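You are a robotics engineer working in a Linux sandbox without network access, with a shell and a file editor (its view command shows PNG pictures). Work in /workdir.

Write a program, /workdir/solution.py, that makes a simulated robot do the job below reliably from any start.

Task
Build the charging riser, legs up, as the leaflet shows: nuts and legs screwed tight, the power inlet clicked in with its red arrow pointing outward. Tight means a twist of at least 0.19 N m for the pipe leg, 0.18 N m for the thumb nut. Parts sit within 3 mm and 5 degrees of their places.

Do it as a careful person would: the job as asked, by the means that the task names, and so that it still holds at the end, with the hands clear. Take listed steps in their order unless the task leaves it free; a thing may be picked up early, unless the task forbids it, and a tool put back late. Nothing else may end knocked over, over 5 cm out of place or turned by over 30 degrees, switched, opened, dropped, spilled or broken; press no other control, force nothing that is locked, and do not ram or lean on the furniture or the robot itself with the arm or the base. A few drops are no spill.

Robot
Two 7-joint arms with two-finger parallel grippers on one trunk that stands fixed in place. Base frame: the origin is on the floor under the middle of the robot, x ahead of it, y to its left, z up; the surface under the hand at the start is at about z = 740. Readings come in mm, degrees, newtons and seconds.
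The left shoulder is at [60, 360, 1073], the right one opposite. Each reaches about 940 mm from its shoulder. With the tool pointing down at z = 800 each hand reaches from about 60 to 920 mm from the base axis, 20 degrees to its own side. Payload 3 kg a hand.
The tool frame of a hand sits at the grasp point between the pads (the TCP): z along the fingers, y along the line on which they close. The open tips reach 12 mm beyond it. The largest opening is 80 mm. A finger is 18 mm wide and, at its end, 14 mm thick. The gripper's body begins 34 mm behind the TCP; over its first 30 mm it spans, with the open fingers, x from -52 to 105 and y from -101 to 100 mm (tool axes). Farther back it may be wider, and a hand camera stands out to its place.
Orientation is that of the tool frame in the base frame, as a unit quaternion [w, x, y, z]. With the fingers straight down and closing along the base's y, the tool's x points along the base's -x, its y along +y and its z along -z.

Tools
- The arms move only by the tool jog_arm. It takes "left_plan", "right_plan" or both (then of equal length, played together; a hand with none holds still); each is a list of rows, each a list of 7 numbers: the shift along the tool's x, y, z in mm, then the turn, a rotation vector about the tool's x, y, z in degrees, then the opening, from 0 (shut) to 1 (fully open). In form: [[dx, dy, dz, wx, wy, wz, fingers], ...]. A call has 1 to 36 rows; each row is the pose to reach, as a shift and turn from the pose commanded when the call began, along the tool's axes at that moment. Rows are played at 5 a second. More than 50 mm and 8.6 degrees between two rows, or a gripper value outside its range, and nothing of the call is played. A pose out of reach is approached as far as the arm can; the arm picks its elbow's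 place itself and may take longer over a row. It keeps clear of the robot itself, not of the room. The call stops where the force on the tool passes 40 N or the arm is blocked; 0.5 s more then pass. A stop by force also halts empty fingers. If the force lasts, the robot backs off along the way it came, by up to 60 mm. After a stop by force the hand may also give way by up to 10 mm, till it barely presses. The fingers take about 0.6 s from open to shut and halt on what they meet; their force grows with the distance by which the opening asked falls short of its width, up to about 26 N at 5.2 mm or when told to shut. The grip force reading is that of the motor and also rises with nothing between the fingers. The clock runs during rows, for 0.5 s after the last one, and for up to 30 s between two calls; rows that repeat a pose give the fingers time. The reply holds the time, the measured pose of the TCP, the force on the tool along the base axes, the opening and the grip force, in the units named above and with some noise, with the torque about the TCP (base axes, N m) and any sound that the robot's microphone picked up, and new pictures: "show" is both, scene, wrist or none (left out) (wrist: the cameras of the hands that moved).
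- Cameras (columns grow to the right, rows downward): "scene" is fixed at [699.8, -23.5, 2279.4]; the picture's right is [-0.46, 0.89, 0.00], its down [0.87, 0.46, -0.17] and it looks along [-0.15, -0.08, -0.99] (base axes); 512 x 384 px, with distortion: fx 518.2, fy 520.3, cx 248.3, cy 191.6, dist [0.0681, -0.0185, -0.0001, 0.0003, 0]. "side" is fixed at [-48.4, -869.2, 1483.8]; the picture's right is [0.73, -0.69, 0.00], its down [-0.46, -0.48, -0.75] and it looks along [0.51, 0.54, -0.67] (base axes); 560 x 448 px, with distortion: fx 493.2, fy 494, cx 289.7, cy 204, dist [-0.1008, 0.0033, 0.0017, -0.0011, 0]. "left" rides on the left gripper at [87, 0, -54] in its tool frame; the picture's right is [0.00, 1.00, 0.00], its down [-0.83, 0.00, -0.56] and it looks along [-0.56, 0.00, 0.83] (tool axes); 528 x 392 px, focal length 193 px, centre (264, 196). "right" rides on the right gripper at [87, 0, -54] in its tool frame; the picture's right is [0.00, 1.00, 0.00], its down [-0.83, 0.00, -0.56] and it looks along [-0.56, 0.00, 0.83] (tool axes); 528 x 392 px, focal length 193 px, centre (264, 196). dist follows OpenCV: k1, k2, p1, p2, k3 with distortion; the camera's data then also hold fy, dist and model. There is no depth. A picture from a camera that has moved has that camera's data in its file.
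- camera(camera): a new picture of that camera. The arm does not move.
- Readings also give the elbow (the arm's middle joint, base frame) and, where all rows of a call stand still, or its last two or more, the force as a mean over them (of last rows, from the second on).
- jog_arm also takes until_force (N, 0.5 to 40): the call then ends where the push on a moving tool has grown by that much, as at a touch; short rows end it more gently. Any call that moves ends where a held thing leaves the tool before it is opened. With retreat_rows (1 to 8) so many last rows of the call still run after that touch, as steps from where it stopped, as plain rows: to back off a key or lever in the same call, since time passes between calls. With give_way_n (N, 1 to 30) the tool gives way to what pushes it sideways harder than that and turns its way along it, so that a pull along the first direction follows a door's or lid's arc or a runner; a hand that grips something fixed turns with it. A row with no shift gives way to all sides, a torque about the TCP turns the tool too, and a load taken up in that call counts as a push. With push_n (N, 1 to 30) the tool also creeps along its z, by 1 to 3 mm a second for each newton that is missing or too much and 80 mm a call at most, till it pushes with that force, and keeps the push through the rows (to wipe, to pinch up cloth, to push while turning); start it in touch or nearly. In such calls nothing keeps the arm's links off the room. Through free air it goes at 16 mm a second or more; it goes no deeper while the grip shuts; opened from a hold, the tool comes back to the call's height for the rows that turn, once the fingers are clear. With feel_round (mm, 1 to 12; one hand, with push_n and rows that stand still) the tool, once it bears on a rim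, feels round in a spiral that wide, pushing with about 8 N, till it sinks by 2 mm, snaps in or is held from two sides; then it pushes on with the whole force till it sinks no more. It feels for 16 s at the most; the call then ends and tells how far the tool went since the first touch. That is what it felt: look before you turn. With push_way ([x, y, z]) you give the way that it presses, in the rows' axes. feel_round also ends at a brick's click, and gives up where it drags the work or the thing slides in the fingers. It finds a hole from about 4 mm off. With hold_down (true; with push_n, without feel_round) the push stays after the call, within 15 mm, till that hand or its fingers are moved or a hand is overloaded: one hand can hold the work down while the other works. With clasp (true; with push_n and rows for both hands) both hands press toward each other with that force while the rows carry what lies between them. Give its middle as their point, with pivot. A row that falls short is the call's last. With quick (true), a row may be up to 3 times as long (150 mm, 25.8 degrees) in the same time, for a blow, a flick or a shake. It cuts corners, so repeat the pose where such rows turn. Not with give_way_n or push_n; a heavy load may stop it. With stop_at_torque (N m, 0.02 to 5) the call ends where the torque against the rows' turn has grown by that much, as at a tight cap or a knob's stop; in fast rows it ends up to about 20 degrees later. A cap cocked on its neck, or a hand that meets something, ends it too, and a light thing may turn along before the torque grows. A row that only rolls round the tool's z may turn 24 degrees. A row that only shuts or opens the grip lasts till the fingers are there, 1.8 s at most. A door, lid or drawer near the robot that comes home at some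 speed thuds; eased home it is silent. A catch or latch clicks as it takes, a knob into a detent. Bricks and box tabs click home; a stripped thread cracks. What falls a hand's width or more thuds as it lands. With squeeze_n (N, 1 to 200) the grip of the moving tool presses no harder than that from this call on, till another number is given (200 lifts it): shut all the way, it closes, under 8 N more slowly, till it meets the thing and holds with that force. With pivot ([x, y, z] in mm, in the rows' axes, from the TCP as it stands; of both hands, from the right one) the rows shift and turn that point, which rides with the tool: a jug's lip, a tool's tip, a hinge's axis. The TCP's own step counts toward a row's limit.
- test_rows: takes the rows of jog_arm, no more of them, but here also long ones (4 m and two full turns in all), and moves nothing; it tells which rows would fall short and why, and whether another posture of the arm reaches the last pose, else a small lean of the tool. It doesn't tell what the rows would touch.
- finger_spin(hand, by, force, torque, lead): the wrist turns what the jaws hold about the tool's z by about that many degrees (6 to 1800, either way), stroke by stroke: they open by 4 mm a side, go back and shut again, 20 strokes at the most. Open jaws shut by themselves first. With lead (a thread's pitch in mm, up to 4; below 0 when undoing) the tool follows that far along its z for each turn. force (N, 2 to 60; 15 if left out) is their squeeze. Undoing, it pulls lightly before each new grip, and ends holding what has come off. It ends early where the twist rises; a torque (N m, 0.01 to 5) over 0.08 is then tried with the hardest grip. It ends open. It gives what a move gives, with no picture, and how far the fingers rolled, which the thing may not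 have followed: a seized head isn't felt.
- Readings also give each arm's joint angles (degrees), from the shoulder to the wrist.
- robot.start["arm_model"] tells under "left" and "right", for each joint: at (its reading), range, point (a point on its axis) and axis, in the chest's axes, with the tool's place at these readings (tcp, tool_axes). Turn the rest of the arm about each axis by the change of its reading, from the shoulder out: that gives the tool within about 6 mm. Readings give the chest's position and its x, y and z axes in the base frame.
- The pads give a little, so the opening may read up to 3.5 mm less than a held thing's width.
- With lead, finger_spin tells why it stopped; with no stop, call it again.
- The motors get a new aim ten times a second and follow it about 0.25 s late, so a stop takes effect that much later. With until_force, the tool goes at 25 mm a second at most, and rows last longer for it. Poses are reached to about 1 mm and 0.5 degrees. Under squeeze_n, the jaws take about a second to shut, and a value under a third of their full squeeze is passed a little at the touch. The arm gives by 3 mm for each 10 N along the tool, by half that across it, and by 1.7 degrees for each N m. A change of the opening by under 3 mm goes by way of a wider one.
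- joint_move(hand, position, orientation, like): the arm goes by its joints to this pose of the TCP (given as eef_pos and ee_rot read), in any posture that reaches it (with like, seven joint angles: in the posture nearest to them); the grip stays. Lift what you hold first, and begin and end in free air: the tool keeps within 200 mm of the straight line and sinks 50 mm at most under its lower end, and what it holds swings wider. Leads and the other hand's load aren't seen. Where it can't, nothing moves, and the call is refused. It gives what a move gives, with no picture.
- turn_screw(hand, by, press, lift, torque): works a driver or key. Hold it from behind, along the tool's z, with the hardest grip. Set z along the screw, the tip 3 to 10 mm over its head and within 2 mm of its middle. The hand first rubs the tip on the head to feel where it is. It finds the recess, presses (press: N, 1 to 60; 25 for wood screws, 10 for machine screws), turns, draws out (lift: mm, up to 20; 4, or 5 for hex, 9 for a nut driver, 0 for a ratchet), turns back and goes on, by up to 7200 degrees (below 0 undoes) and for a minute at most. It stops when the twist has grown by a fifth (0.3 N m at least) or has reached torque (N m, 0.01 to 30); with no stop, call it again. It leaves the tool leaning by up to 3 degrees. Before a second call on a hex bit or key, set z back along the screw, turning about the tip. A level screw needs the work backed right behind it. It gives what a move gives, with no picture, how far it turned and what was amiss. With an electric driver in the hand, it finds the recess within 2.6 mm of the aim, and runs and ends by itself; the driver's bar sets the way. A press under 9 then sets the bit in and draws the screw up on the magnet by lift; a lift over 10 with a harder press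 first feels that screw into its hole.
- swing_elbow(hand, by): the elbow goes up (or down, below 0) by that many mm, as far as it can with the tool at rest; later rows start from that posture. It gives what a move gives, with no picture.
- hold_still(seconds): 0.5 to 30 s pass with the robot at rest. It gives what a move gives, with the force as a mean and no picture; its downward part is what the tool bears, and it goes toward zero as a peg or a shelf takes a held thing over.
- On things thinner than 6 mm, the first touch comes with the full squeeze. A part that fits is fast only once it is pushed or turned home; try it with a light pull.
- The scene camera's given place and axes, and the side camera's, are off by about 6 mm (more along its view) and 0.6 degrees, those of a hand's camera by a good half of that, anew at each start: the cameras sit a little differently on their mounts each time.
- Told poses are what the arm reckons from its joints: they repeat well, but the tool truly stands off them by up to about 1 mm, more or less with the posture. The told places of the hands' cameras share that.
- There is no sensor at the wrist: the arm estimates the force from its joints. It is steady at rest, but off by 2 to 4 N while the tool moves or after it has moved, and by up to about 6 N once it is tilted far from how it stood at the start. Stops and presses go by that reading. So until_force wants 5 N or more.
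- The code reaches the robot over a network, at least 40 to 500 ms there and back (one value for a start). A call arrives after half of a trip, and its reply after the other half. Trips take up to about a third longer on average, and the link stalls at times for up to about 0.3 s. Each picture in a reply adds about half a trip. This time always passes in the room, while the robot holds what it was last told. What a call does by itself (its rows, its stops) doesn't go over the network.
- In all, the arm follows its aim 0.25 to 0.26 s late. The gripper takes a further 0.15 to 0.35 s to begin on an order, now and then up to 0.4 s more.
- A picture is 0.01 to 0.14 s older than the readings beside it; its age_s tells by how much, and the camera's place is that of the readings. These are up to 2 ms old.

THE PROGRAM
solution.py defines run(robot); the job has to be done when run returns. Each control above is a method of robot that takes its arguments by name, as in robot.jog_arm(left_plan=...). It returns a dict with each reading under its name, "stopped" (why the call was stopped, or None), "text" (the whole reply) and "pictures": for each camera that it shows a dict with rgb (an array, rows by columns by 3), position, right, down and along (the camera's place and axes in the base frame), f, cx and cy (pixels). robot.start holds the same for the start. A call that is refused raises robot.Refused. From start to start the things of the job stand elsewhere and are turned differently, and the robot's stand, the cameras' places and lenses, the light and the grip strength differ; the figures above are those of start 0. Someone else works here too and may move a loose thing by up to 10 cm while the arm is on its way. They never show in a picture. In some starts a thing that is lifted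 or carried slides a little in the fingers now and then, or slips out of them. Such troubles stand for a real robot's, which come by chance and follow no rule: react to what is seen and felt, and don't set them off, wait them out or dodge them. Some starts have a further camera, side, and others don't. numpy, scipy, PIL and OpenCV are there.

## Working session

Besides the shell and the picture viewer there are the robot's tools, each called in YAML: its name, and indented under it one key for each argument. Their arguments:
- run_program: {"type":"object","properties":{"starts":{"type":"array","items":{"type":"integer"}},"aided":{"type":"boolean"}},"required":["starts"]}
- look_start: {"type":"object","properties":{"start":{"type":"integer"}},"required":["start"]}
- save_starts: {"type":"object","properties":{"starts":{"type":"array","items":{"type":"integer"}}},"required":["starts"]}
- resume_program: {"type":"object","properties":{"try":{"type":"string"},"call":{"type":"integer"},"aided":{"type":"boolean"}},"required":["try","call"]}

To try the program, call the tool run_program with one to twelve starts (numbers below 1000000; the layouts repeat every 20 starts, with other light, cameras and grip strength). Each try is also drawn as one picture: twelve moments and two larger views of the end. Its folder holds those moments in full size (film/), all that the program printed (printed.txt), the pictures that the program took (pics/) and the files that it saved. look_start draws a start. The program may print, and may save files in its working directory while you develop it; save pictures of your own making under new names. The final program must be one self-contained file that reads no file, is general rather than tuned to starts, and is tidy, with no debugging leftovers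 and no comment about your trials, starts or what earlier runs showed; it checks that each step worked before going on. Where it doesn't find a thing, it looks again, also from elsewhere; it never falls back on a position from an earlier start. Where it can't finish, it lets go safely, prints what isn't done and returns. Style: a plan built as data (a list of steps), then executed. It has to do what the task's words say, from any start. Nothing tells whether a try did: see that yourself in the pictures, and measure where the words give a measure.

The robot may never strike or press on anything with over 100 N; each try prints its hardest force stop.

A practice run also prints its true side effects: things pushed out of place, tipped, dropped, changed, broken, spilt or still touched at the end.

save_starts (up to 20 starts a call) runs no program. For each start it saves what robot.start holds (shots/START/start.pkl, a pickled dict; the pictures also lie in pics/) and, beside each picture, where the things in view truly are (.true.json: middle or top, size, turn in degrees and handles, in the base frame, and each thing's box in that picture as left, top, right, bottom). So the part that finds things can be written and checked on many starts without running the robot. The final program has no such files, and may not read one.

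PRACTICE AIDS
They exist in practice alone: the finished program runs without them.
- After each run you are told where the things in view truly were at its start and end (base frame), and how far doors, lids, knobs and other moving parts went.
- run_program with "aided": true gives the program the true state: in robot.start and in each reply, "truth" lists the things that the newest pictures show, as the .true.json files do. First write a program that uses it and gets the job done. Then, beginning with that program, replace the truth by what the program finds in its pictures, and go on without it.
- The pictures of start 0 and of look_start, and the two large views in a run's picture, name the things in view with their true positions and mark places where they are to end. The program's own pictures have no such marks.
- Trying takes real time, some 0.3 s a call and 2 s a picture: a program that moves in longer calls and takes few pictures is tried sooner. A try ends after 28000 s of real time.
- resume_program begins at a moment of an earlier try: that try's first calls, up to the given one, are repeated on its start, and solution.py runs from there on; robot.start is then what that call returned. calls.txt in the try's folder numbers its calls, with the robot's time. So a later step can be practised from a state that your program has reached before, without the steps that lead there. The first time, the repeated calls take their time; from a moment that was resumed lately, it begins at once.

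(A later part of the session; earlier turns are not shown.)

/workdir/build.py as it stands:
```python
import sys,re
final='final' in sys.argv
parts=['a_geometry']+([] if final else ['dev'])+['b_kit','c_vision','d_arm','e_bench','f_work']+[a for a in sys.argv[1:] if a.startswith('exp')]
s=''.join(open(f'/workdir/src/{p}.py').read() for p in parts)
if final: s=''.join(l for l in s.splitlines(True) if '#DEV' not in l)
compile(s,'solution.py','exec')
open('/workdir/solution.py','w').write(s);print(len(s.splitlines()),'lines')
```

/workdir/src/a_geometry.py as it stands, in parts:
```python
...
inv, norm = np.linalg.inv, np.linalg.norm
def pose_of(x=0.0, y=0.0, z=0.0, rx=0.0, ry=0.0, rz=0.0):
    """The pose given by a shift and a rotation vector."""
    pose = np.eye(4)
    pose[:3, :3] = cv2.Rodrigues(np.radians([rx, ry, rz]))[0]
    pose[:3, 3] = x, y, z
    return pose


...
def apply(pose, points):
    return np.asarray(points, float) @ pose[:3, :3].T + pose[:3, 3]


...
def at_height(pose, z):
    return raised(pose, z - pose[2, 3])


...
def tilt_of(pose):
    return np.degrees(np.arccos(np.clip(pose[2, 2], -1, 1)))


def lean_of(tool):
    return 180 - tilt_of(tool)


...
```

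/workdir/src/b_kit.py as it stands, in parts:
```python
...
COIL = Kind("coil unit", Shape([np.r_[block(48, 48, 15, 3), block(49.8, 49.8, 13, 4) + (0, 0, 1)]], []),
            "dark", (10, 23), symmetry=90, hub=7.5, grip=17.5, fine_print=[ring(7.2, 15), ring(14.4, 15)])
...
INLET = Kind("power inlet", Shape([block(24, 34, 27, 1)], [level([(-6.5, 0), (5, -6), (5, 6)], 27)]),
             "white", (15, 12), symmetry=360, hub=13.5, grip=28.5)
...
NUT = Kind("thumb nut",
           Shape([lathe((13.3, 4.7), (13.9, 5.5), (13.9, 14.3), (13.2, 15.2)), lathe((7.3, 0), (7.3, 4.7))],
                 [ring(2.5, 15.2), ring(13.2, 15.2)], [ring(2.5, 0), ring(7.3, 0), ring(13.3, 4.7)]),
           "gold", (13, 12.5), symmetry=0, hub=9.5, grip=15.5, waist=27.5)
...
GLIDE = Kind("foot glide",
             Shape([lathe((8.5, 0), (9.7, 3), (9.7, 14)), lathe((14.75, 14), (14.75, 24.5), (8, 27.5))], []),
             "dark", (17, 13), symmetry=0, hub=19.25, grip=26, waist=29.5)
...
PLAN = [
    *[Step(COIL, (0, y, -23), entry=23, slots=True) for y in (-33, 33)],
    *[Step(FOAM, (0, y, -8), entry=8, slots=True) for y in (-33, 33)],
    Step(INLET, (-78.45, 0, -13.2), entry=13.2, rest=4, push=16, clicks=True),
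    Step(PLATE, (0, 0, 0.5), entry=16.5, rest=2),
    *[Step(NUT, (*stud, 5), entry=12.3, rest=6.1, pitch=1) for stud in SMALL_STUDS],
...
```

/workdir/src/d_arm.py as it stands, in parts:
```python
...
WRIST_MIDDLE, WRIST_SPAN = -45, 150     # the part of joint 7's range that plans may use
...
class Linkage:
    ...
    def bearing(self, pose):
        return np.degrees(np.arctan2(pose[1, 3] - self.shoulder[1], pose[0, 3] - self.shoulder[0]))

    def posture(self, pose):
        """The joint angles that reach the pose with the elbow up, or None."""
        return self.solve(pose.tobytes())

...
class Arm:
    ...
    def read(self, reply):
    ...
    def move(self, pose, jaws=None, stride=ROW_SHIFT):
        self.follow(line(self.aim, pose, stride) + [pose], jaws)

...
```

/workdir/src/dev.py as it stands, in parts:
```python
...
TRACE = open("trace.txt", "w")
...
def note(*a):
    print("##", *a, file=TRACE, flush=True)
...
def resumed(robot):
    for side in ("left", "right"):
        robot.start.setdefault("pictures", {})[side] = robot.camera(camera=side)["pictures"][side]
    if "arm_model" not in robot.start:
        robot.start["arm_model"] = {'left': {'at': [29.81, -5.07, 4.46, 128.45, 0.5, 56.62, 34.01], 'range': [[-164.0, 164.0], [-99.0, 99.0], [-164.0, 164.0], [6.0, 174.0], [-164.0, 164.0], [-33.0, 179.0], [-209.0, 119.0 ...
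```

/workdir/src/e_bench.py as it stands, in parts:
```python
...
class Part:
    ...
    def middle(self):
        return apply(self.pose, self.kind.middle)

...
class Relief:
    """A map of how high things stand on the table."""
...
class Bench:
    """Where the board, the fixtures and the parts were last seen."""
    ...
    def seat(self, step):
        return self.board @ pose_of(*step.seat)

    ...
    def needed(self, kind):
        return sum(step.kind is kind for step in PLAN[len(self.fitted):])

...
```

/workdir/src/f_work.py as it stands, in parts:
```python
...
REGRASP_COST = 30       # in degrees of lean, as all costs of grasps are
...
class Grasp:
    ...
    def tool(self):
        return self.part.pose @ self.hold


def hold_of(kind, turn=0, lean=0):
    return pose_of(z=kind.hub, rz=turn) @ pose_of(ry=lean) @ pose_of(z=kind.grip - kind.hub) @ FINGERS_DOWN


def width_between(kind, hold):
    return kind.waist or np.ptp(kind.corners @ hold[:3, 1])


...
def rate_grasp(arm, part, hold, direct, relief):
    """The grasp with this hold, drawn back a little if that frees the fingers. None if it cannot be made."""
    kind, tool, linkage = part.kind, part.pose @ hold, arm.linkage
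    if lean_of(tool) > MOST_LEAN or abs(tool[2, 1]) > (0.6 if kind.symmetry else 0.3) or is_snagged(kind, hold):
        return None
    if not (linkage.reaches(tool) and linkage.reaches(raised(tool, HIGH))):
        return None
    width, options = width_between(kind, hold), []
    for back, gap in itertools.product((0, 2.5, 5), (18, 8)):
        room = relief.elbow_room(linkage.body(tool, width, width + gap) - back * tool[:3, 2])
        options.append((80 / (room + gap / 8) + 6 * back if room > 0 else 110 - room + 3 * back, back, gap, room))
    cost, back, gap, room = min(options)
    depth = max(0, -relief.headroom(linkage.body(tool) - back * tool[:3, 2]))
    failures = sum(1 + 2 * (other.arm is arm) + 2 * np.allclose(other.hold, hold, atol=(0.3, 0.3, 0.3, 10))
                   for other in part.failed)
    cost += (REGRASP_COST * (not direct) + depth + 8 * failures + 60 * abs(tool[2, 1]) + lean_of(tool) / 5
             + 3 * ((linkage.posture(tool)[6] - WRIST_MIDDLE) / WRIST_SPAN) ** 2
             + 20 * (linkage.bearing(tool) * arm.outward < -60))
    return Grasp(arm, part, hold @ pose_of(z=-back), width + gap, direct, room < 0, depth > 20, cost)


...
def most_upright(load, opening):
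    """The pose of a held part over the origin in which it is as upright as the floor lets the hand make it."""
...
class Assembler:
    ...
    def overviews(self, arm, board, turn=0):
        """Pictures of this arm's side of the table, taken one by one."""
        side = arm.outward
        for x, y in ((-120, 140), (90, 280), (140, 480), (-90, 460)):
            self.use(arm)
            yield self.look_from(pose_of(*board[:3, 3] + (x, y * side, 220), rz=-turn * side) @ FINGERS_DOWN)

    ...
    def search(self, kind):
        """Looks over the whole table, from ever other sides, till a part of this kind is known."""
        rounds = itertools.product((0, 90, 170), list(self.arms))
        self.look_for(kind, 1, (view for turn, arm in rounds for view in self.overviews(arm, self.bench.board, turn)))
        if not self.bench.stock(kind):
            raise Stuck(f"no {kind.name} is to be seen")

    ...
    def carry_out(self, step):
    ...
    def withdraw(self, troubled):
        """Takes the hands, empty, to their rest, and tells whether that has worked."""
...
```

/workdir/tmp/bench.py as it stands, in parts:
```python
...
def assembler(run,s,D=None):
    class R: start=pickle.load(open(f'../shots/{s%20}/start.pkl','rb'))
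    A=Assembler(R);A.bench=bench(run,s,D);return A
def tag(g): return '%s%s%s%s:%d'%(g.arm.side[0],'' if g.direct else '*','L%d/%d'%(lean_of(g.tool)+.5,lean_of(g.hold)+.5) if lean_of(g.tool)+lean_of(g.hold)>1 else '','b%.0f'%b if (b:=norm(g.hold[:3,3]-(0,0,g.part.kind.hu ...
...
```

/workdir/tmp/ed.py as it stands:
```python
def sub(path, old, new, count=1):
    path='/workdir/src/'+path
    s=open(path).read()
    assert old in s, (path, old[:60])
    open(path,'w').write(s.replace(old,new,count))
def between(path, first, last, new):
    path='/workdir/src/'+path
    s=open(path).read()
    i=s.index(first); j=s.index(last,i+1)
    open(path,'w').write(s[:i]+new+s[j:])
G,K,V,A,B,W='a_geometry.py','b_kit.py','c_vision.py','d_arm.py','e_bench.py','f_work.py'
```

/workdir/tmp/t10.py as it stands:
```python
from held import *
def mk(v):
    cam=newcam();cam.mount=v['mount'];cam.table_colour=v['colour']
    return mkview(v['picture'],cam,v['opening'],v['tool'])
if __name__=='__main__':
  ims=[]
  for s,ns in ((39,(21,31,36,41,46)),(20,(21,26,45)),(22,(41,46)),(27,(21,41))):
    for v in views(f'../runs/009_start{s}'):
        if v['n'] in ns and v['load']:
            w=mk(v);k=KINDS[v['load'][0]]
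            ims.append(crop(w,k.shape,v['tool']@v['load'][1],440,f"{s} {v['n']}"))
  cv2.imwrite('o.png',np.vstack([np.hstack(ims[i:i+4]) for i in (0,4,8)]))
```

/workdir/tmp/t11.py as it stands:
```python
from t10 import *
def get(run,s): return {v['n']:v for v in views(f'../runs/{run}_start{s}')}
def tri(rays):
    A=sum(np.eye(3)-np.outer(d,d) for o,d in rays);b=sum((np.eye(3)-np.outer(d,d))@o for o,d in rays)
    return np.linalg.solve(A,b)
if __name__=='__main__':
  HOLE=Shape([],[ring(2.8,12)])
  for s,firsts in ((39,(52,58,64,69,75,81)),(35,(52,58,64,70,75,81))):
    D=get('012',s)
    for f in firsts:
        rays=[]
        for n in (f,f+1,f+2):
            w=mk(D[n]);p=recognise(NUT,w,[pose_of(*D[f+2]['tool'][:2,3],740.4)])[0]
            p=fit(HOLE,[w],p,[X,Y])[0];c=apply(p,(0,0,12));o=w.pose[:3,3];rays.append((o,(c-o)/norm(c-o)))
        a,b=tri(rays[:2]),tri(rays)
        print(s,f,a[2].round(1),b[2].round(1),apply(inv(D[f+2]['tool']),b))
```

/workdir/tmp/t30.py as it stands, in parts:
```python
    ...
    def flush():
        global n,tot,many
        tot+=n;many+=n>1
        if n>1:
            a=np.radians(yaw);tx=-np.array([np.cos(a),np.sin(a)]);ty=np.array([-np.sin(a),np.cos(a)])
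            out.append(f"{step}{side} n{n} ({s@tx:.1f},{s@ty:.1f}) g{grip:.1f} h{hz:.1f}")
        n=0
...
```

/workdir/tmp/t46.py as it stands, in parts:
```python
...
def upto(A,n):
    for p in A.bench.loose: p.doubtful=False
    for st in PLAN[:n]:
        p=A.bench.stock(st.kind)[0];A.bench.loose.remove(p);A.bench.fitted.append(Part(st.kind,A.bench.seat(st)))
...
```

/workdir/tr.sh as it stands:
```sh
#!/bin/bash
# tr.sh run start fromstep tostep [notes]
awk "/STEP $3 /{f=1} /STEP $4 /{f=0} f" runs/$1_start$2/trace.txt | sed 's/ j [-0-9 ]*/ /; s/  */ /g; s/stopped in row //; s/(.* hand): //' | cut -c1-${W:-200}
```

```bash
cd /workdir && cat sm.sh; grep -n "STEP 7\|STEP 8" runs/028_start46/trace.txt runs/028_start52/trace.txt; awk '/STEP 7/,/STEP 8/' runs/028_start46/trace.txt | grep '^##' | cut -c1-200 | head -60; echo; awk '/STEP 7/,/STEP 8/' runs/028_start52/trace.txt | grep '^##' | grep -v "look \|height\|board" | cut -c1-200 | head -90
```

```text
#!/bin/bash
# sm.sh run start from to : summary
W=${W:-170} ./tr.sh $1 $2 $3 $4 | grep "^##\| view \|force\|TOUCH\|reach\|blocked\|left the\|heard" | grep -v " swi " | grep -v "## identify\|## stroke\|## strays *$" | awk '/ view /{printf "%s ", $3; next} {print}'
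runs/028_start46/trace.txt:580:## STEP 7 thumb nut (0, 82, 5)
runs/028_start46/trace.txt:883:## STEP 8 flange (52, -160, 0)
runs/028_start52/trace.txt:418:## STEP 7 thumb nut (0, 82, 5)
runs/028_start52/trace.txt:876:## STEP 8 flange (52, -160, 0)
## STEP 7 thumb nut (0, 82, 5)
## grasp thumb nut left [ 671.33  422.2   756.9    -0.     -0.   -141.05] hold [15.5] 0 45.5 True 16.2
## look thumb nut 110 [0.01 0.   0.   0.   0.   0.  ] 0.76
## look thumb nut 45 [-0.11 -0.08  0.    0.    0.    0.  ] 0.69
## height [0.28 0.25 0.46 0.   0.   0.  ] 0.85
## gripped [ 0.28 -0.01 -0.   -0.04  0.11  0.  ] 0.88 seen -0.1
## DROP [ 643.    348.5   903.8     0.42   -0.   -124.97]
## TROUBLE dropped on purpose
## strays (0.87, array([679., 411., 757.])) (0.46, array([439., 321., 777.]))
## examine thumb nut [678.8  411.26 757.4 ]
## identify t2 18.8 0.74; t175 9.8 0.36; t49 5.8 0.24; [671.01 422.52 749.05]
## examined thumb nut [671.04 422.42 749.05] tilt 0 score 0.74
## grasp thumb nut left [ 671.04  422.42  756.95   -0.     -0.   -141.09] hold [15.5] 0 45.5 True 16.2
## look thumb nut 110 [0.27 0.13 0.   0.   0.   0.  ] 0.76
## look thumb nut 45 [ 0.06 -0.1   0.    0.    0.    0.  ] 0.69
## height [0.17 0.16 0.28 0.   0.   0.  ] 0.85
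## gripped [-0.04 -0.02  0.45 -0.07 -0.15  0.  ] 0.87 seen -0.4
## TROUBLE the thumb nut slipped out of the fingers
## examine thumb nut [534.93  50.25 790.32]
## identify t102 0.0 0.00; t73 0.0 0.00; t84 0.0 0.00; [551.31  20.76 785.28]
## examined thumb nut [551.31  20.76 785.28] tilt 102 score 0.00
## strays (0.43, array([651., 276., 777.])) (0.39, array([580., 284., 777.])) (0.39, array([505., 292., 777.]))
## strays
## strays (0.51, array([570., 294., 777.])) (0.42, array([642., 287., 777.]))
## examine thumb nut [570.43 294.38 777.4 ]
## identify t67 1.9 0.07; t101 1.8 0.07; t58 1.7 0.07; [584.18 306.79 750.55]
## examined thumb nut [584.18 306.79 750.55] tilt 67 score 0.07
## strays (0.47, array([427., 300., 777.])) (0.47, array([572., 286., 777.]))
## examine thumb nut [426.7  300.47 777.4 ]
## identify t15 1.9 0.08; t64 1.8 0.07; t112 1.6 0.06; [423.64 318.99 755.19]
## examined thumb nut [423.64 318.99 755.19] tilt 15 score 0.08
## strays (0.47, array([418., 314., 777.])) (0.44, array([491., 304., 777.]))
## examine thumb nut [417.71 314.42 777.4 ]
## identify t104 2.4 0.09; t29 2.1 0.09; t45 2.0 0.08; [424.51 324.22 762.33]
## examined thumb nut [424.51 324.22 762.33] tilt 104 score 0.09
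## strays
## strays
## strays (0.45, array([491., 319., 777.]))
## strays (0.42, array([564., 280., 777.]))
## strays
## strays
## strays (0.46, array([ 360., -633.,  757.]))
## examine thumb nut [ 360.26 -633.06  757.4 ]
## identify t94 0.9 0.03; t69 0.8 0.03; t85 0.6 0.02; [ 343.28 -639.03  752.36]
## examined thumb nut [ 343.28 -639.03  752.36] tilt 94 score 0.03
## strays
## strays (0.38, array([430., 322., 777.]))
## strays (0.55, array([433., 335., 777.]))
## examine thumb nut [433.43 334.67 777.4 ]
## identify t5 2.0 0.08; t107 1.6 0.06; t61 1.5 0.06; [422.71 320.34 752.43]
## examined thumb nut [422.52 321.02 750.92] tilt 0 score 0.08
## strays
## strays
## strays
## strays
## strays
## strays (0.37, array([500., 305., 777.])) (0.36, array([427., 313., 777.]))
## strays (0.51, array([434., 316., 777.]))
## examine thumb nut [433.63 316.25 777.4 ]
## identify t26 1.6 0.07; t47 1.6 0.07; t120 1.5 0.06; [423.25 318.05 758.77]

## STEP 7 thumb nut (0, 82, 5)
## grasp thumb nut left [736.41  60.83 755.97   0.31   5.99  -5.82] hold [1.05] 174 45.5 False 225.1
## gripped [ 0.95  0.   -0.07 -0.08  0.03 -0.01] 0.45 seen -0.8
## DROP [713.6   25.9  833.8   -4.59   7.34  -1.26]
## TROUBLE dropped on purpose
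## examine thumb nut [733.7   62.46 749.42]
## identify t179 14.4 0.53; t5 13.2 0.52; t34 6.0 0.25; [732.56  63.54 748.47]
## examined thumb nut [732.55  63.54 748.43] tilt 180 score 0.53
## grasp thumb nut left [733.43  63.44 755.97   0.32   5.99  -6.02] hold [1.05] 174 45.5 False 225.0
## gripped [ 0.2   0.01  0.25 -0.31 -0.07 -0.03] 0.47 seen -0.2
## load [-6.32  0.21  4.78 -0.    5.24  0.  ] 0.46 -7.5 0.36 SLID 
## set down [ 396.   -284.    772.83  102.24   85.78  -55.98] tilt 123 lean 63
## examine thumb nut [ 394.83 -290.27  768.69]
## identify t177 12.9 0.47; t4 11.8 0.47; t32 7.8 0.32; [ 387.81 -309.44  747.92]
## examined thumb nut [ 387.82 -309.55  748.19] tilt 180 score 0.47
## grasp thumb nut right [ 387.91 -308.67  755.97   -4.4     4.89   83.89] hold [1.05] 174 45.5 False 228.9
## gripped [ 0.51  0.   -0.02 -0.17  0.   -0.02] 0.41 seen 0.1
## load [-8.23 -0.64  4.62 -0.    4.45 -0.  ] 0.27 -0.42 0.44  
## set down [ 460.   -428.    774.34  122.73  -44.67  -21.67] tilt 129 lean 57
## examine thumb nut [ 456.18 -432.5   769.56]
## identify t180 15.3 0.56; t5 13.8 0.54; t39 8.2 0.34; [ 442.74 -446.18  748.35]
## examined thumb nut [ 442.76 -446.17  748.35] tilt 180 score 0.56
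## grasp thumb nut right [ 443.28 -445.45  755.97   -2.83    5.55   53.93] hold [1.05] 174 45.5 False 226.4
## gripped [ 0.13  0.    0.35 -0.11 -0.1  -0.01] 0.49 seen -0.6
## load [-4.58 -0.11  2.34 -0.   -3.31  0.  ] 0.42 -0.31 0.51  
## set down [ 460.   -428.    774.01  121.6    44.26  -10.96] tilt 129 lean 57
## examine thumb nut [ 461.   -433.82  769.23]
## identify t180 14.7 0.54; t3 13.0 0.52; t20 8.8 0.37; [ 463.7  -446.85  748.24]
## examined thumb nut [ 463.69 -446.86  748.24] tilt 180 score 0.54
## grasp thumb nut right [ 464.21 -446.14  755.97   -2.83    5.55   53.93] hold [1.05] 174 45.5 False 226.4
## gripped [ 0.61  0.    0.1  -0.06 -0.2  -0.01] 0.49 seen -0.9
## load [-8.48 -0.37  4.65  0.    4.03  0.  ] 0.24 0.47 0.46  
## set down [ 460.   -428.    772.4   124.4    45.28  -10.37] tilt 132 lean 54
## examine thumb nut [ 460.97 -433.56  767.31]
## identify t180 14.7 0.54; t3 13.2 0.52; t42 7.6 0.31; [ 463.83 -447.44  748.23]
## examined thumb nut [ 463.79 -447.43  748.25] tilt 180 score 0.54
## grasp thumb nut right [ 464.31 -446.71  755.97   -2.83    5.55   53.93] hold [1.05] 174 45.5 False 226.4
## gripped [-0.15  0.   -0.39 -0.16  0.   -0.02] 0.49 seen -0.4
## load [-2.32 -0.26  0.68 -0.   -0.4   0.  ] 0.41 -0.38 0.4  
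## set down [ 460.   -428.    774.03  121.61   44.26  -11.08] tilt 129 lean 57
## examine thumb nut [ 460.99 -433.82  769.25]
## identify t180 14.8 0.54; t3 13.1 0.52; t43 7.9 0.33; [ 463.06 -449.3   747.91]
## examined thumb nut [ 463.04 -449.27  747.92] tilt 180 score 0.54
## grasp thumb nut right [ 463.56 -448.55  755.97   -2.83    5.55   53.93] hold [1.05] 174 45.5 False 226.4
## gripped [ 0.18 -0.    0.35  0.09  0.26  0.01] 0.47 seen -0.3
## load [-1.05 -0.04  0.45  0.    1.02  0.  ] 0.57 -3.17 0.55 SLID 
## set down [ 460.   -428.    773.78  118.76   43.22  -10.98] tilt 126 lean 60
## examine thumb nut [ 461.09 -434.05  769.31]
## identify t180 14.7 0.54; t3 13.4 0.53; t42 8.1 0.33; [ 463.37 -448.8   748.24]
## examined thumb nut [ 463.35 -448.78  748.26] tilt 180 score 0.54
## grasp thumb nut right [ 463.88 -448.06  755.97   -2.83    5.55   53.93] hold [1.05] 174 45.5 False 226.4
## gripped [ 0.05  0.   -0.06 -0.21 -0.15 -0.02] 0.49 seen -1.4
## load [-7.14 -0.23  3.67  0.   -3.27 -0.  ] 0.44 -5.01 0.3 SLID 
## set down [ 460.   -428.    772.49  118.8    43.24  -11.65] tilt 126 lean 60
## examine thumb nut [ 461.02 -434.06  768.02]
## identify t179 14.6 0.53; t4 13.1 0.52; t41 8.1 0.33; [ 463.4  -446.07  748.45]
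## examined thumb nut [ 463.37 -446.09  748.39] tilt 180 score 0.53
## grasp thumb nut right [ 463.89 -445.37  755.97   -2.83    5.55   53.93] hold [1.05] 174 45.5 False 226.3
## gripped [ 0.   -0.   -0.27  0.2   0.05  0.02] 0.4 seen -0.1
## load [-0.69 -0.18  0.5  -0.    0.74  0.  ] 0.49 0.04 0.54  
## set down [ 460.   -428.    774.48  121.55   44.24  -10.28] tilt 129 lean 57
## examine thumb nut [ 461.07 -433.81  769.7 ]
## identify t180 14.7 0.54; t4 13.0 0.51; t43 7.9 0.33; [ 465.21 -449.06  748.48]
## examined thumb nut [ 465.21 -449.07  748.45] tilt 180 score 0.54
## grasp thumb nut right [ 465.73 -448.35  755.97   -2.83    5.55   53.93] hold [1.05] 174 45.5 False 226.4
## gripped [-0.24  0.    0.11 -0.01 -0.05 -0.  ] 0.32 seen -0.7
## load [-5.6 -0.8  1.8 -0.   4.  -0. ] 0.38 -4.27 0.44 SLID 
## set down [ 460.   -428.    772.71  118.77   43.23  -11.2 ] tilt 126 lean 60
## examine thumb nut [ 461.07 -434.06  768.24]
## identify t180 15.1 0.55; t2 13.2 0.52; t43 8.1 0.33; [ 463.25 -447.84  748.4 ]
## examined thumb nut [ 463.22 -447.83  748.4 ] tilt 180 score 0.55
## grasp thumb nut right [ 463.74 -447.11  755.97   -2.83    5.55   53.93] hold [1.05] 174 45.5 False 226.4
## gripped [ 0.15  0.   -0.05 -0.15 -0.   -0.02] 0.5 seen -0.8
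## load [-4.72 -0.16  2.7   0.   -1.19  0.  ] 0.51 -0.38 0.5  
## set down [ 460.   -428.    774.1   121.61   44.26  -11.06] tilt 129 lean 57
## examine thumb nut [ 460.99 -433.82  769.32]
## identify t180 15.0 0.55; t3 13.2 0.52; t43 8.0 0.33; [ 467.66 -449.35  748.3 ]
## examined thumb nut [ 467.65 -449.32  748.32] tilt 180 score 0.55
## grasp thumb nut right [ 468.17 -448.6   755.97   -2.83    5.55   53.93] hold [1.05] 174 45.5 False 226.4
## gripped [-0.33 -0.    0.2   0.09  0.26  0.01] 0.38 seen -0.6
## load [-3.8  -0.24  2.16 -0.    4.44 -0.  ] 0.5 -4.07 0.42 SLID 
## set down [ 460.   -428.    772.52  118.76   43.22  -10.98] tilt 126 lean 60
## examine thumb nut [ 461.09 -434.05  768.05]
## identify t179 14.9 0.55; t3 13.1 0.52; t44 8.4 0.35; [ 466.16 -453.99  748.2 ]
## examined thumb nut [ 466.13 -453.97  748.22] tilt 180 score 0.55
## STEP 8 flange (52, -160, 0)
```

```bash
cd /workdir && for r in 020 023; do grep -H "slipped" runs/${r}_*/printed.txt | cut -c1-110; done; grep -h "examined thumb nut" runs/02[1-8]_*/trace.txt | awk '{print $(NF-2), $NF}' | awk '$2>0.3{printf "%s ", $1}'; echo; awk '/STEP 7/,/STEP 8/' runs/028_start46/trace.txt | grep -B12 -A2 "nut slipped" | cut -c1-200; tail -30 runs/028_start46/printed.txt | cut -c1-200
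```

```text
runs/020_start63/printed.txt:Fitting a coil unit: the coil unit slipped out of the fingers; trying again.
runs/020_start66/printed.txt:Fitting a power inlet: the power inlet slipped out of the fingers; trying again.
runs/020_start66/printed.txt:Fitting a thumb nut: the thumb nut slipped out of the fingers; trying again.
runs/023_start62/printed.txt:Fitting a coil unit: the coil unit slipped out of the fingers; trying again.
runs/023_start65/printed.txt:Fitting a foam pad: the foam pad slipped out of the fingers; trying again.
runs/023_start65/printed.txt:Fitting a cover plate: the cover plate slipped out of the fingers; trying again.
runs/023_start83/printed.txt:Fitting a coil unit: the coil unit slipped out of the fingers; trying again.
runs/023_start83/printed.txt:Fitting a cover plate: the cover plate slipped out of the fingers; trying again.
runs/023_start83/printed.txt:Fitting a thumb nut: the thumb nut slipped out of the fingers; trying again.
runs/023_start83/printed.txt:Fitting a foot glide: the foot glide slipped out of the fingers; trying again.
0 0 0 0 0 0 0 0 0 91 0 0 180 0 0 0 0 0 0 0 0 0 0 0 0 0 0 0 0 0 0 0 0 0 0 30 0 180 180 180 90 0 180 180 180 180 180 180 180 180 180 180 180 180 180 0 0 0 0 0 
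422 914.4 l jog n=3 670.8 422.6 866.9 y-141.1 t0.2 F 0 0 0 tw0.07 o45.9 j -17 28 11 113 -8 40 -142
423 915.6 l jog n=3 671.6 422.5 801.9 y-141.1 t0.2 F 0 0 0 tw-0.01 o45.9 j -16 35 10 112 -11 34 -140
424 view 114 look_at
## look thumb nut 45 [ 0.06 -0.1   0.    0.    0.    0.  ] 0.69
## height [0.17 0.16 0.28 0.   0.   0.  ] 0.85
425 916.7 l jog n=1 671.4 422.0 781.4 y-141.1 t0.2 F -1 0 1 tw0.02 o45.9 j -15 38 9 111 -11 32 -139
426 919.3 l jog n=10 until=8 671.2 422.7 757.4 y-141.1 t0.2 F -1 0 -1 tw-0.10 o45.9 j -15 41 9 110 -12 30 -139
427 921.1 l jog n=1 671.2 422.7 757.4 y-141.1 t0.2 F -1 0 -1 tw-0.10 o26.4 j -15 41 9 110 -12 30 -139
428 view 115 pick_up
## gripped [-0.04 -0.02  0.45 -0.07 -0.15  0.  ] 0.87 seen -0.4
429 922.5 l jog n=3 670.9 422.6 787.3 y-141.1 t0.2 F -1 0 -2 tw-0.32 o26.4 j -16 37 10 112 -12 32 -139
430 927.1 l jog n=15 535.8 50.6 905.3 y-61.2 t0.3 F -2 -1 0 tw-0.09 o0.0 j 18 17 15 123 -7 41 -24 heard: thud stopped in row 15 (left hand): the held thing left the tool; 
## TROUBLE the thumb nut slipped out of the fingers
431 928.8 l jog n=5 535.6 50.8 945.6 y-61.2 t0.3 F 1 -1 -1 tw-0.27 o0.0 j 18 13 16 122 -5 46 -25
## examine thumb nut [534.93  50.25 790.32]
5/14:134 7/6:STUCK no thumb nut is to be seen 12/3:58 19/18:26 []
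```

```bash
cd /workdir/tmp && cat > t48.py <<'EOF'
from t46 import *
A=assembler('028',59);upto(A,6);b=A.bench
for kind in (NUT,GLIDE,INLET,COIL):
    p=Part(kind,pose_of(460,-428,b.table+kind.height)@pose_of(ry=180))
    r=Relief(b.table,[])
    print(kind.name)
    for lean in list(range(126,181,6))+list(range(-174,-125,6)):
        gs=[g for turn in range(0,360,90) if (g:=rate_grasp(A.arms[1],p,hold_of(kind,turn,lean),False,r))]
        if gs:
            g=min(gs,key=lambda g:g.cost);u=most_upright(Part(kind,inv(g.hold)),width_between(kind,g.hold))
            print('  ',lean,tag(g),'total %.0f'%(g.cost+abs(lean)),g.cramped,'-> tilt %.0f fall %.1f'%(tilt_of(u),apply(u,kind.corners)[:,2].min()))
EOF
python t48.py; grep -n "def finger_solids" -A8 ../src/*.py
```

```text
thumb nut
   132 r*L48/132b5:246 total 379 True -> tilt 78 fall 7.2
   138 r*L42/138b2:222 total 360 True -> tilt 84 fall 8.8
   144 r*L36/144b2:196 total 340 True -> tilt 90 fall 9.2
   150 r*L30/150b2:172 total 323 True -> tilt 96 fall 8.8
   156 r*L24/156b5:69 total 226 False -> tilt 99 fall 10.6
   162 r*L18/162b5:68 total 231 False -> tilt 105 fall 10.4
   168 r*L12/168b5:67 total 235 False -> tilt 111 fall 10.4
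   174 r*L6/174b2:50 total 225 False -> tilt 117 fall 11.9
   180 r*L0/180b2:48 total 229 False -> tilt 123 fall 12.2
   -174 r*L6/174b2:49 total 224 False -> tilt 129 fall 12.6
   -168 r*L12/168b5:65 total 234 False -> tilt 132 fall 13.2
   -162 r*L18/162b5:67 total 229 False -> tilt 126 fall 12.8
   -156 r*L24/156b5:68 total 224 False -> tilt 120 fall 12.4
   -150 r*L30/150b5:165 total 315 True -> tilt 117 fall 6.1
   -144 r*L36/144b5:166 total 310 True -> tilt 111 fall 6.0
   -138 r*L42/138b5:171 total 309 True -> tilt 105 fall 6.0
   -132 r*L48/132b5:178 total 311 True -> tilt 99 fall 6.2
foot glide
   132 r*L48/132:232 total 364 True -> tilt 78 fall 8.6
   138 r*L42/138:207 total 346 True -> tilt 84 fall 8.9
   144 r*L36/144b2:180 total 325 True -> tilt 90 fall 7.9
   150 r*L30/150b5:71 total 221 False -> tilt 93 fall 9.7
   156 r*L24/156b2:54 total 211 False -> tilt 99 fall 10.7
   162 r*L18/162b2:53 total 216 False -> tilt 105 fall 10.4
   168 r*L12/168:37 total 205 False -> tilt 111 fall 11.8
   174 r*L6/174:35 total 210 False -> tilt 117 fall 11.9
   180 r*L0/180:33 total 214 False -> tilt 123 fall 12.2
   -174 r*L6/174:34 total 209 False -> tilt 129 fall 12.6
   -168 r*L12/168:35 total 204 False -> tilt 135 fall 13.3
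   -162 r*L18/162b2:52 total 214 False -> tilt 129 fall 7.4
   -156 r*L24/156b2:53 total 209 False -> tilt 123 fall 6.9
   -150 r*L30/150b2:54 total 205 False -> tilt 117 fall 6.6
   -144 r*L36/144b2:55 total 200 False -> tilt 111 fall 6.5
   -138 r*L42/138b5:72 total 210 False -> tilt 102 fall 10.7
   -132 r*L48/132b5:73 total 205 False -> tilt 99 fall 4.6
power inlet
   132 r*L48/132:201 total 333 True -> tilt 72 fall 6.2
   138 r*L42/138:178 total 317 True -> tilt 78 fall 7.1
   144 r*L36/144b5:72 total 217 False -> tilt 81 fall 8.9
   150 r*L30/150:41 total 191 False -> tilt 90 fall 9.5
   156 r*L24/156:39 total 196 False -> tilt 96 fall 8.2
   162 r*L18/162:38 total 201 False -> tilt 102 fall 7.1
   168 r*L12/168:37 total 205 False -> tilt 105 fall 10.2
   174 r*L6/174:35 total 210 False -> tilt 111 fall 9.4
   180 r*L0/180:33 total 214 False -> tilt 120 fall 9.4
   -174 r*L6/174:34 total 209 False -> tilt 120 fall 12.1
   -168 r*L12/168:36 total 204 False -> tilt 126 fall 11.9
   -162 r*L18/162:37 total 199 False -> tilt 123 fall 8.2
   -156 r*L24/156:38 total 194 False -> tilt 117 fall 8.5
   -150 r*L30/150:39 total 190 False -> tilt 111 fall 9.1
   -144 r*L36/144:40 total 185 False -> tilt 105 fall 9.9
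   -138 r*L42/138:42 total 180 False -> tilt 99 fall 10.9
   -132 r*L48/132:43 total 175 False -> tilt 96 fall 5.3
coil unit
   132 r*L48/132b3:224 total 357 True -> tilt 69 fall 5.6
   138 r*L42/138b2:200 total 339 True -> tilt 72 fall 8.9
   144 r*L36/144b2:178 total 322 True -> tilt 78 fall 8.9
   150 r*L30/150b3:56 total 206 False -> tilt 84 fall 9.1
   156 r*L24/156:39 total 196 False -> tilt 93 fall 7.2
   162 r*L18/162:38 total 201 False -> tilt 96 fall 10.2
   168 r*L12/168:37 total 205 False -> tilt 102 fall 9.9
   174 r*L6/174:35 total 210 False -> tilt 108 fall 9.9
   180 r*L0/180:33 total 214 False -> tilt 114 fall 10.2
   -174 r*L6/174:34 total 209 False -> tilt 120 fall 10.8
   -168 r*L12/168:35 total 204 False -> tilt 126 fall 11.6
   -162 r*L18/162:37 total 199 False -> tilt 123 fall 9.3
   -156 r*L24/156:38 total 194 False -> tilt 117 fall 8.6
   -150 r*L30/150:39 total 190 False -> tilt 111 fall 8.1
   -144 r*L36/144b2:55 total 200 False -> tilt 105 fall 6.0
   -138 r*L42/138b2:57 total 195 False -> tilt 99 fall 6.1
   -132 r*L48/132b2:58 total 190 False -> tilt 93 fall 6.6
../src/c_vision.py:5:def finger_solids(opening):
../src/c_vision.py-6-    """The corners of the pads and of the shanks, in the tool's frame."""
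../src/c_vision.py-7-    pad = grid((-9, 9), (0, 14.5), (-7, 11))
../src/c_vision.py-8-    shank = np.r_[grid((-9, 9), (10, 15), (-6,)), grid((-9, 9), (12, 27), (-22, -36))]
../src/c_vision.py-9-    return [(solid + (0, opening / 2, 0)) * (1, side, 1) for solid in (pad, shank) for side in (1, -1)]
../src/c_vision.py-10-
../src/c_vision.py-11-
../src/c_vision.py-12-def ramp(value, low, high):
../src/c_vision.py-13-    return np.clip((value - low) / (high - low), 0, 1)
```

```bash
cd /workdir && cut -c1-200 src/dev.py | tail -12; cat src/exp11.py; sed -n 1,30p src/exp13.py; grep -n "STEP 1 \|STEP 2 " runs/028_start59/trace.txt; awk '/STEP 1 /,/STEP 2 /' runs/028_start59/trace.txt | cut -c1-150 | head -30;  awk '/STEP 7 /,/STEP 8 /' runs/028_start52/trace.txt | cut -c1-150 | grep -B3 -A8 "set down" | head -30
```

```text
def log_view(arm, reply):
    NCALL[0] += 1
    picture, truth = reply["pictures"][arm.side], reply.get("truth")
    why = sys._getframe(2).f_code.co_name
    print(NCALL[0], "view", NCALL[1], why, file=TRACE, flush=True)
    pickle.dump(dict(n=NCALL[1], call=NCALL[0], why=why, side=arm.side, picture=picture, truth=truth, mount=arm.camera.mount, colour=arm.camera.table_colour, tool=arm.pose, opening=arm.opening, load=a
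    NCALL[1] += 1
def resumed(robot):
    for side in ("left", "right"):
        robot.start.setdefault("pictures", {})[side] = robot.camera(camera=side)["pictures"][side]
    if "arm_model" not in robot.start:
        robot.start["arm_model"] = {'left': {'at': [29.81, -5.07, 4.46, 128.45, 0.5, 56.62, 34.01], 'range': [[-164.0, 164.0], [-99.0, 99.0], [-164.0, 164.0], [6.0, 174.0], [-164.0, 164.0], [-33.0, 17


_play = Arm.play
COUNT = [None]
def play(self, poses, jaws=None, **options):
    if self.load and COUNT[0] is not None and not options:
        k = COUNT[0]
        COUNT[0] -= len(poses)
        if k < len(poses):
            COUNT[0], self.load = None, None
            poses = poses[:k + 3]
            _play(self, poses, [0] * k + [self.opening + 10] * (len(poses) - k))
            note("DROP", vector_of(self.pose @ FINGERS_DOWN))
            raise Trouble("dropped on purpose")
    return _play(self, poses, jaws, **options)
Arm.play = play
_print = print
def run(robot):
    global print
    A = Assembler(robot)
    A.survey()
    b = A.bench
    print = lambda *a, **k: _print(*a, **k) if k else None
    rng = np.random.default_rng(int(abs(A.arms[0].camera.table_colour.sum()) * 100) + 1)
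    out = []
    skip = set()
    for n, step in enumerate(PLAN):
        note("STEP", n, step.kind.name, step.seat)
        k = COUNT[0] = int(rng.integers(2, 24 if n == 5 else 19)) if rng.random() < (0.25 if n < 4 else 0.45) else None
        c = NCALL[0]
        try:
            if n not in skip: A.carry_out(step)
            if k: out.append(f"{n}/{k}:{NCALL[0] - c}")
        except Exception as e:
            import traceback; traceback.print_exc(file=TRACE); TRACE.flush()
            out.append(f"{n}/{k}:STUCK {e}")
            if n < 6 or len(skip) > 2: break
            skip |= {n + 4, n + 8} if n > 7 else {-n}
            COUNT[0] = None
            A.withdraw(True)
        if len(b.fitted) <= n: b.fitted.append(Part(step.kind, b.seat(step)))
    _print(*out, A.flaws)
    A.withdraw(True)


def fold_test(A, arm, folded):
    L = arm.linkage
    def jm(name, pose, like):
        x, y, z, w = Rotation.from_matrix(pose[:3, :3]).as_quat().tolist()
        try:
            note("try", name)
            kw = dict(like=list(map(float, like))) if like is not None else {}
            arm.call("joint_move", hand=arm.side, position=pose[:3, 3].tolist(), orientation=[w, x, y, z], **kw)
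            arm.aim = arm.pose
        except Exception as t:
            pass
    def rows(last):
        first = arm.joints.copy()
        n = int(abs(last - first).max() / 4) + 1
        poses = [L.forward(first + (last - first) * i / n)[0] for i in range(n + 1)]
        note("by rows", [int(p[2, 3]) for p in poses[::5]])
        try:
            arm.follow(poses)
        except Trouble as t:
            note("T", t)
    A.travel(at_height(arm.aim, 1050))
    folded = np.array(folded, float)
    jm("fold", L.forward(folded)[0], folded)
    if abs(arm.joints[4]) < 120:
        rows(folded * (1, 1, 1, 1, 1, 0, 1) + (0, 0, 0, 0, 0, 25, 0))
        rows(folded)
    with contextlib.suppress(Trouble):
        arm.move(raised(arm.aim, 80))
200:## STEP 1 coil unit (0, 33, -23)
## STEP 1 coil unit (0, 33, -23)
## TROUBLE no coil unit is within reach
138 269.4 r jog n=5 624.1 -164.9 856.7 y84.1 t0.1 F 1 -1 -1 tw-0.17 o57.1 j 9 26 10 117 -8 38 -60
139 274.0 r jog n=19 624.5 -165.3 950.2 y-161.0 t0.2 F 2 0 0 tw-0.07 o79.9 j -7 19 28 115 -12 49 -172
140 view 46 look_from
## strays (0.41, array([ 633., -436.,  759.]))
141 279.0 r jog n=12 624.6 -164.2 950.6 y109.0 t0.2 F 1 0 0 tw-0.03 o79.9 j 4 17 16 115 -6 48 -86
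142 view 47 look_from
## strays
143 283.8 r jog n=12 624.4 -164.5 950.1 y18.8 t0.2 F 4 1 0 tw-0.03 o79.9 j 14 16 5 116 -2 48 2
144 view 48 look_from
## examine coil unit [ 856.73 -389.21  748.26]
145 290.6 r jog n=21 829.7 -388.8 950.8 y177.9 t20.0 F 1 0 0 tw0.14 o79.9 j -20 40 22 88 -22 36 -167
146 292.1 r jog n=4 829.6 -388.2 828.2 y177.8 t20.1 F 1 1 -1 tw0.01 o79.9 j -17 51 18 86 -27 26 -164
147 view 49 look_from
148 295.8 r jog n=14 830.0 -387.8 851.4 y87.9 t20.0 F 1 0 2 tw0.16 o79.9 j -3 47 2 88 -2 25 -89
149 296.9 r jog n=2 829.4 -387.9 821.7 y87.9 t20.0 F 0 0 0 tw0.22 o79.9 j -4 50 2 87 -2 23 -88
150 view 50 look_from
151 300.6 r jog n=14 830.0 -387.3 828.4 y-2.1 t20.3 F 2 0 1 tw0.09 o79.9 j 11 51 -15 86 24 25 -14
152 view 51 look_from
153 304.4 r jog n=14 830.4 -388.0 851.6 y-92.0 t19.9 F 2 0 0 tw0.20 o79.9 j 23 53 -31 86 42 32 66
154 305.4 r jog n=2 829.6 -388.3 822.5 y-92.0 t20.0 F 1 1 1 tw0.11 o79.9 j 22 55 -29 85 43 29 65
155 view 52 look_from
## identify t1 23.7 0.81; t180 15.9 0.82; t21 5.4 0.19; [ 856.04 -388.71  747.77]
## examined coil unit [ 856.11 -388.75  747.72] tilt 0 score 0.81
## TROUBLE no coil unit is within reach
156 319.6 r jog n=5 829.8 -388.5 862.3 y-92.0 t20.0 F 0 -1 0 tw0.07 o79.9 j 24 52 -32 86 42 33 66
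157 327.7 r jog n=36 829.7 -388.4 950.2 y178.3 t0.1 F 0 0 0 tw0.01 o79.9 j -7 50 9 61 -7 70 -177
158 328.6 r jog n=1 830.0 -388.6 950.9 y178.1 t0.1 F 1 1 0 tw0.02 o79.9 j -7 50 9 61 -7 70 -177
159 view 53 look_from
315 598.4 l jog n=2 395.2 -283.9 790.8 y80.9 t57.1 F 0 3 0 tw-0.15 o26.9 j 33 55 33 94 94 18 37
316 view 83 check_load
## load [-6.32  0.21  4.78 -0.    5.24  0.  ] 0.46 -7.5 0.36 SLID 
## set down [ 396.   -284.    772.83  102.24   85.78  -55.98] tilt 123 lean 63
317 599.7 l jog n=1 396.6 -282.6 787.2 y80.9 t62.8 F 1 2 0 tw-0.16 o26.9 j 29 57 35 94 100 23 28
318 601.3 l jog n=5 until=8 395.7 -283.2 776.1 y80.9 t63.3 F 0 2 -2 tw-0.15 o26.9 j 30 58 34 93 100 24 26
319 602.4 l jog n=1 395.7 -283.2 776.1 y80.9 t63.3 F 1 2 -1 tw-0.15 o41.0 j 30 58 34 93 100 23 26
320 603.8 l jog n=4 396.1 -283.0 831.3 y81.0 t63.3 F 0 2 -1 tw-0.02 o41.0 j 28 51 36 98 99 22 32
## examine thumb nut [ 394.83 -290.27  768.69]
321 605.5 l swi by=300 396.1 -283.1 831.2 y80.8 t63.3 F 1 2 -1 tw-0.07 o41.0 j 56 44 2 100 112 40 38 left hand out of reach, approached as far as the 
322 613.5 l jog n=36 385.9 -293.6 844.1 y157.2 t10.7 F 0 1 0 tw-0.09 o80.0 j 69 47 -10 84 23 48 -155
323 615.3 l jog n=6 394.0 -290.4 844.5 y117.1 t0.3 F -1 1 0 tw-0.10 o80.0 j 70 48 -9 80 8 52 -184
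--
345 666.4 r jog n=11 460.5 -427.5 791.4 y50.2 t57.0 F 1 0 -2 tw0.26 o26.9 j 16 33 -10 125 -33 72 -20
346 view 91 check_load
## load [-8.23 -0.64  4.62 -0.    4.45 -0.  ] 0.27 -0.42 0.44  
## set down [ 460.   -428.    774.34  122.73  -44.67  -21.67] tilt 129 lean 57
347 667.5 r jog n=1 460.7 -427.6 781.4 y50.1 t57.1 F 2 0 -1 tw0.22 o26.9 j 16 34 -10 124 -33 71 -20
348 669.3 r jog n=5 until=8 460.5 -427.9 771.2 y50.2 t56.8 F 1 0 1 tw0.31 o26.9 j 15 36 -10 124 -33 70 -19 stopped in row 5 (right hand): TOUCH; 
349 671.1 r jog n=1 460.5 -427.9 771.2 y50.2 t56.8 F 1 0 1 tw0.22 o41.0 j 15 36 -10 124 -33 70 -19
350 672.5 r jog n=4 460.2 -428.0 826.4 y50.2 t56.8 F 1 1 -1 tw0.11 o41.0 j 16 28 -10 127 -33 75 -22
## examine thumb nut [ 456.18 -432.5   769.56]
351 677.3 r jog n=19 456.4 -432.9 830.5 y169.7 t0.1 F 2 2 0 tw0.14 o80.0 j -18 7 7 156 -3 18 -178
352 view 92 look_from
353 680.6 r jog n=12 456.4 -432.5 830.5 y79.4 t0.0 F 1 2 -1 tw0.10 o80.0 j -8 7 -2 156 1 18 -91
--
370 721.3 r jog n=13 460.6 -427.6 791.3 y100.4 t57.0 F 2 1 -1 tw0.12 o26.5 j 68 40 -55 148 -59 29 -26
371 view 99 check_load
## load [-4.58 -0.11  2.34 -0.   -3.31  0.  ] 0.42 -0.31 0.51  
## set down [ 460.   -428.    774.01  121.6    44.26  -10.96] tilt 129 lean 57
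```

```bash
cd /workdir/tmp && cat > e2.py <<'EOF'
from ed import *
sub(W,'''    cost += (REGRASP_COST * (not direct) + depth + 8 * failures + 60 * abs(tool[2, 1]) + lean_of(tool) / 5
             + 3 * ((linkage.posture(tool)[6] - WRIST_MIDDLE) / WRIST_SPAN) ** 2
             + 20 * (linkage.bearing(tool) * arm.outward < -60))
    return Grasp(arm, part, hold @ pose_of(z=-back), width + gap, direct, room < 0, depth > 20, cost)
''','''    hold = hold @ pose_of(z=-back)
    falls_back = tilt_of(part.pose) > 135 and tilt_of(most_upright(Part(kind, inv(hold)), width)) > 112
    cost += (REGRASP_COST * ((not direct) + int(falls_back)) + depth + 8 * failures + 60 * abs(tool[2, 1])
             + lean_of(tool) / 5 + 3 * ((linkage.posture(tool)[6] - WRIST_MIDDLE) / WRIST_SPAN) ** 2
             + 20 * (linkage.bearing(tool) * arm.outward < -60))
    return Grasp(arm, part, hold, width + gap, direct, room < 0, depth > 20, cost)
''')
EOF
python e2.py; cat > mkexp.py <<'EOF'
from t11 import *
import re
cases={}
for a in sys.argv[1:]:
    run,s,call,n,m=a.split(':');call=int(call);cam={}
    for v in views(f'../runs/{run}_start{s}'):
        if v['call']>call: break
        cam[v['side']]=(v['mount'].tolist(),None if v['colour'] is None else np.array(v['colour']).tolist())
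    T=open(f'../runs/{run}_start{s}/trace.txt').read().splitlines()
    l=[l for l in T if 'calibrated' in l][-1];board=list(map(float,re.search(r'\[(.*?)\]',l).group(1).split()))
    t=float([l for l in T if l.startswith(f'{call} ')][0].split()[1])
    cases[t]=(cam,board,int(n),int(m))
open('../src/exp14.py','w').write(f'''

CASES = {cases!r}
def run(robot):
    t = min(CASES, key=lambda t: abs(t - robot.start["time_s"]))
    cam, board, n, m = CASES[t]
    resumed(robot)
    A = Assembler(robot)
    board = pose_of(*board)
    for arm in A.arms:
        arm.camera.mount, arm.camera.table_colour = np.array(cam[arm.side][0]), np.float32(cam[arm.side][1])
        arm.move(at_height(arm.aim, 1040))
    views = []
    for arm in list(A.arms):
        views += A.overviews(arm, board)
    b = A.bench = Bench(board, views)
    b.fitted = [Part(s.kind, b.seat(s)) for s in PLAN[:n]]
    b.loose = [p for p in b.loose if b.needed(p.kind) and all(norm(p.middle - q.middle) > 20 for q in b.fitted)]
    note("parts", *[f"{{p.kind.name}} {{p.middle.round()}} {{p.score:.2f}};" for p in b.loose])
    for i in range(n, m):
        note("STEP", i)
        try:
            A.carry_out(PLAN[i])
        except Exception as e:
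            import traceback; traceback.print_exc(file=TRACE); TRACE.flush()
            print("STUCK", e); break
    print("end", A.flaws)
    A.withdraw(True)
''')
EOF
python mkexp.py 028:59:138:1:2 028:52:350:7:8 && cd .. && python build.py exp14 && sed -n '137,139p;349,351p' runs/028_start59/calls.txt | cut -c1-150; sed -n '349,351p' runs/028_start52/calls.txt | cut -c1-150; cd tmp; python t48.py | grep -v True | head -24
```

```text
1851 lines
137 266.7 s camera
138 269.4 s jog_arm
139 274.0 s jog_arm
349 671.1 s jog_arm
350 672.5 s jog_arm
351 677.3 s jog_arm
thumb nut
   156 r*L24/156b5:69 total 226 False -> tilt 99 fall 10.6
   162 r*L18/162b5:68 total 231 False -> tilt 105 fall 10.4
   168 r*L12/168b5:67 total 235 False -> tilt 111 fall 10.4
   174 r*L6/174b2:80 total 255 False -> tilt 117 fall 11.9
   180 r*L0/180b2:78 total 259 False -> tilt 123 fall 12.2
   -174 r*L6/174b2:79 total 254 False -> tilt 129 fall 12.6
   -168 r*L12/168b5:95 total 264 False -> tilt 132 fall 13.2
   -162 r*L18/162b5:97 total 259 False -> tilt 126 fall 12.8
   -156 r*L24/156b5:98 total 254 False -> tilt 120 fall 12.4
foot glide
   150 r*L30/150b5:71 total 221 False -> tilt 93 fall 9.7
   156 r*L24/156b2:54 total 211 False -> tilt 99 fall 10.7
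   162 r*L18/162b2:53 total 216 False -> tilt 105 fall 10.4
   168 r*L12/168:37 total 205 False -> tilt 111 fall 11.8
   174 r*L6/174:65 total 240 False -> tilt 117 fall 11.9
   180 r*L0/180:63 total 244 False -> tilt 123 fall 12.2
   -174 r*L6/174:64 total 239 False -> tilt 129 fall 12.6
   -168 r*L12/168:65 total 234 False -> tilt 135 fall 13.3
   -162 r*L18/162b2:82 total 244 False -> tilt 129 fall 7.4
   -156 r*L24/156b2:83 total 239 False -> tilt 123 fall 6.9
   -150 r*L30/150b2:84 total 235 False -> tilt 117 fall 6.6
   -144 r*L36/144b2:55 total 200 False -> tilt 111 fall 6.5
   -138 r*L42/138b5:72 total 210 False -> tilt 102 fall 10.7
```

resume_program:
  try: "028_start59"
  call: 138
  aided: true

```text
start 59: the program ran to its end; ended at 411 s after 61 calls; force stops 0; side effects: none; picture: runs/029_start59/film.png
truly, at the start (base frame, mm): leg flange middle [486.0, 37.0, 750.0], turned -101.0 degrees; foot glide middle [856.0, 199.0, 754.0], turned -155.0 degrees; leg flange middle [468.0, -66.0, 750.0], turned -102.0 degrees; foot glide middle [538.0, 139.0, 754.0], turned 99.0 degrees; leg flange middle [447.0, -211.0, 750.0], turned -103.0 degrees; foot glide middle [624.0, 137.0, 754.0], turned 120.0 degrees; leg flange middle [428.0, -382.0, 750.0], turned 49.0 degrees; foot glide middle [853.0, 311.0, 754.0], turned -140.0 degrees; charging coil unit middle [803.0, -393.0, 747.0], turned -97.0 degrees; foam pad middle [404.0, -573.0, 744.0], turned 110.0 degrees; charging coil unit middle [532.0, -554.0, 747.0], turned -2.0 degrees; foam pad middle [651.0, -622.0, 744.0], turned 30.0 degrees; cover plate middle [610.0, -435.0, 754.0], turned -6.0 degrees; pipe leg middle [529.0, 278.0, 817.0], turned -96.0 degrees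; pipe leg middle [606.0, 270.0, 817.0], turned -96.0 degrees; pipe leg middle [684.0, 262.0, 817.0], turned -96.0 degrees
truly, at the end (base frame, mm): leg flange middle [486.0, 37.0, 750.0], turned -101.0 degrees; foot glide middle [856.0, 199.0, 754.0], turned -155.0 degrees; leg flange middle [468.0, -66.0, 750.0], turned -102.0 degrees; foot glide middle [538.0, 139.0, 754.0], turned 99.0 degrees; leg flange middle [447.0, -211.0, 750.0], turned -103.0 degrees; foot glide middle [624.0, 137.0, 754.0], turned 120.0 degrees; leg flange middle [428.0, -382.0, 750.0], turned 49.0 degrees; foot glide middle [853.0, 311.0, 754.0], turned -140.0 degrees; charging coil unit middle [631.0, -98.0, 754.0], turned -96.0 degrees; foam pad middle [404.0, -573.0, 744.0], turned 110.0 degrees; charging coil unit middle [624.0, -165.0, 754.0], turned -6.0 degrees; foam pad middle [651.0, -622.0, 744.0], turned 30.0 degrees; cover plate middle [610.0, -435.0, 754.0], turned -6.0 degrees; pipe leg middle [529.0, 278.0, 817.0], turned -96.0 degrees; pipe leg middle [606.0, 270.0, 817.0], turned -96.0 degrees; pipe leg middle [684.0, 262.0, 817.0], turned -96.0 degrees
Fitting a coil unit: the coil unit had to be moved into the open; trying again.
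end []
```

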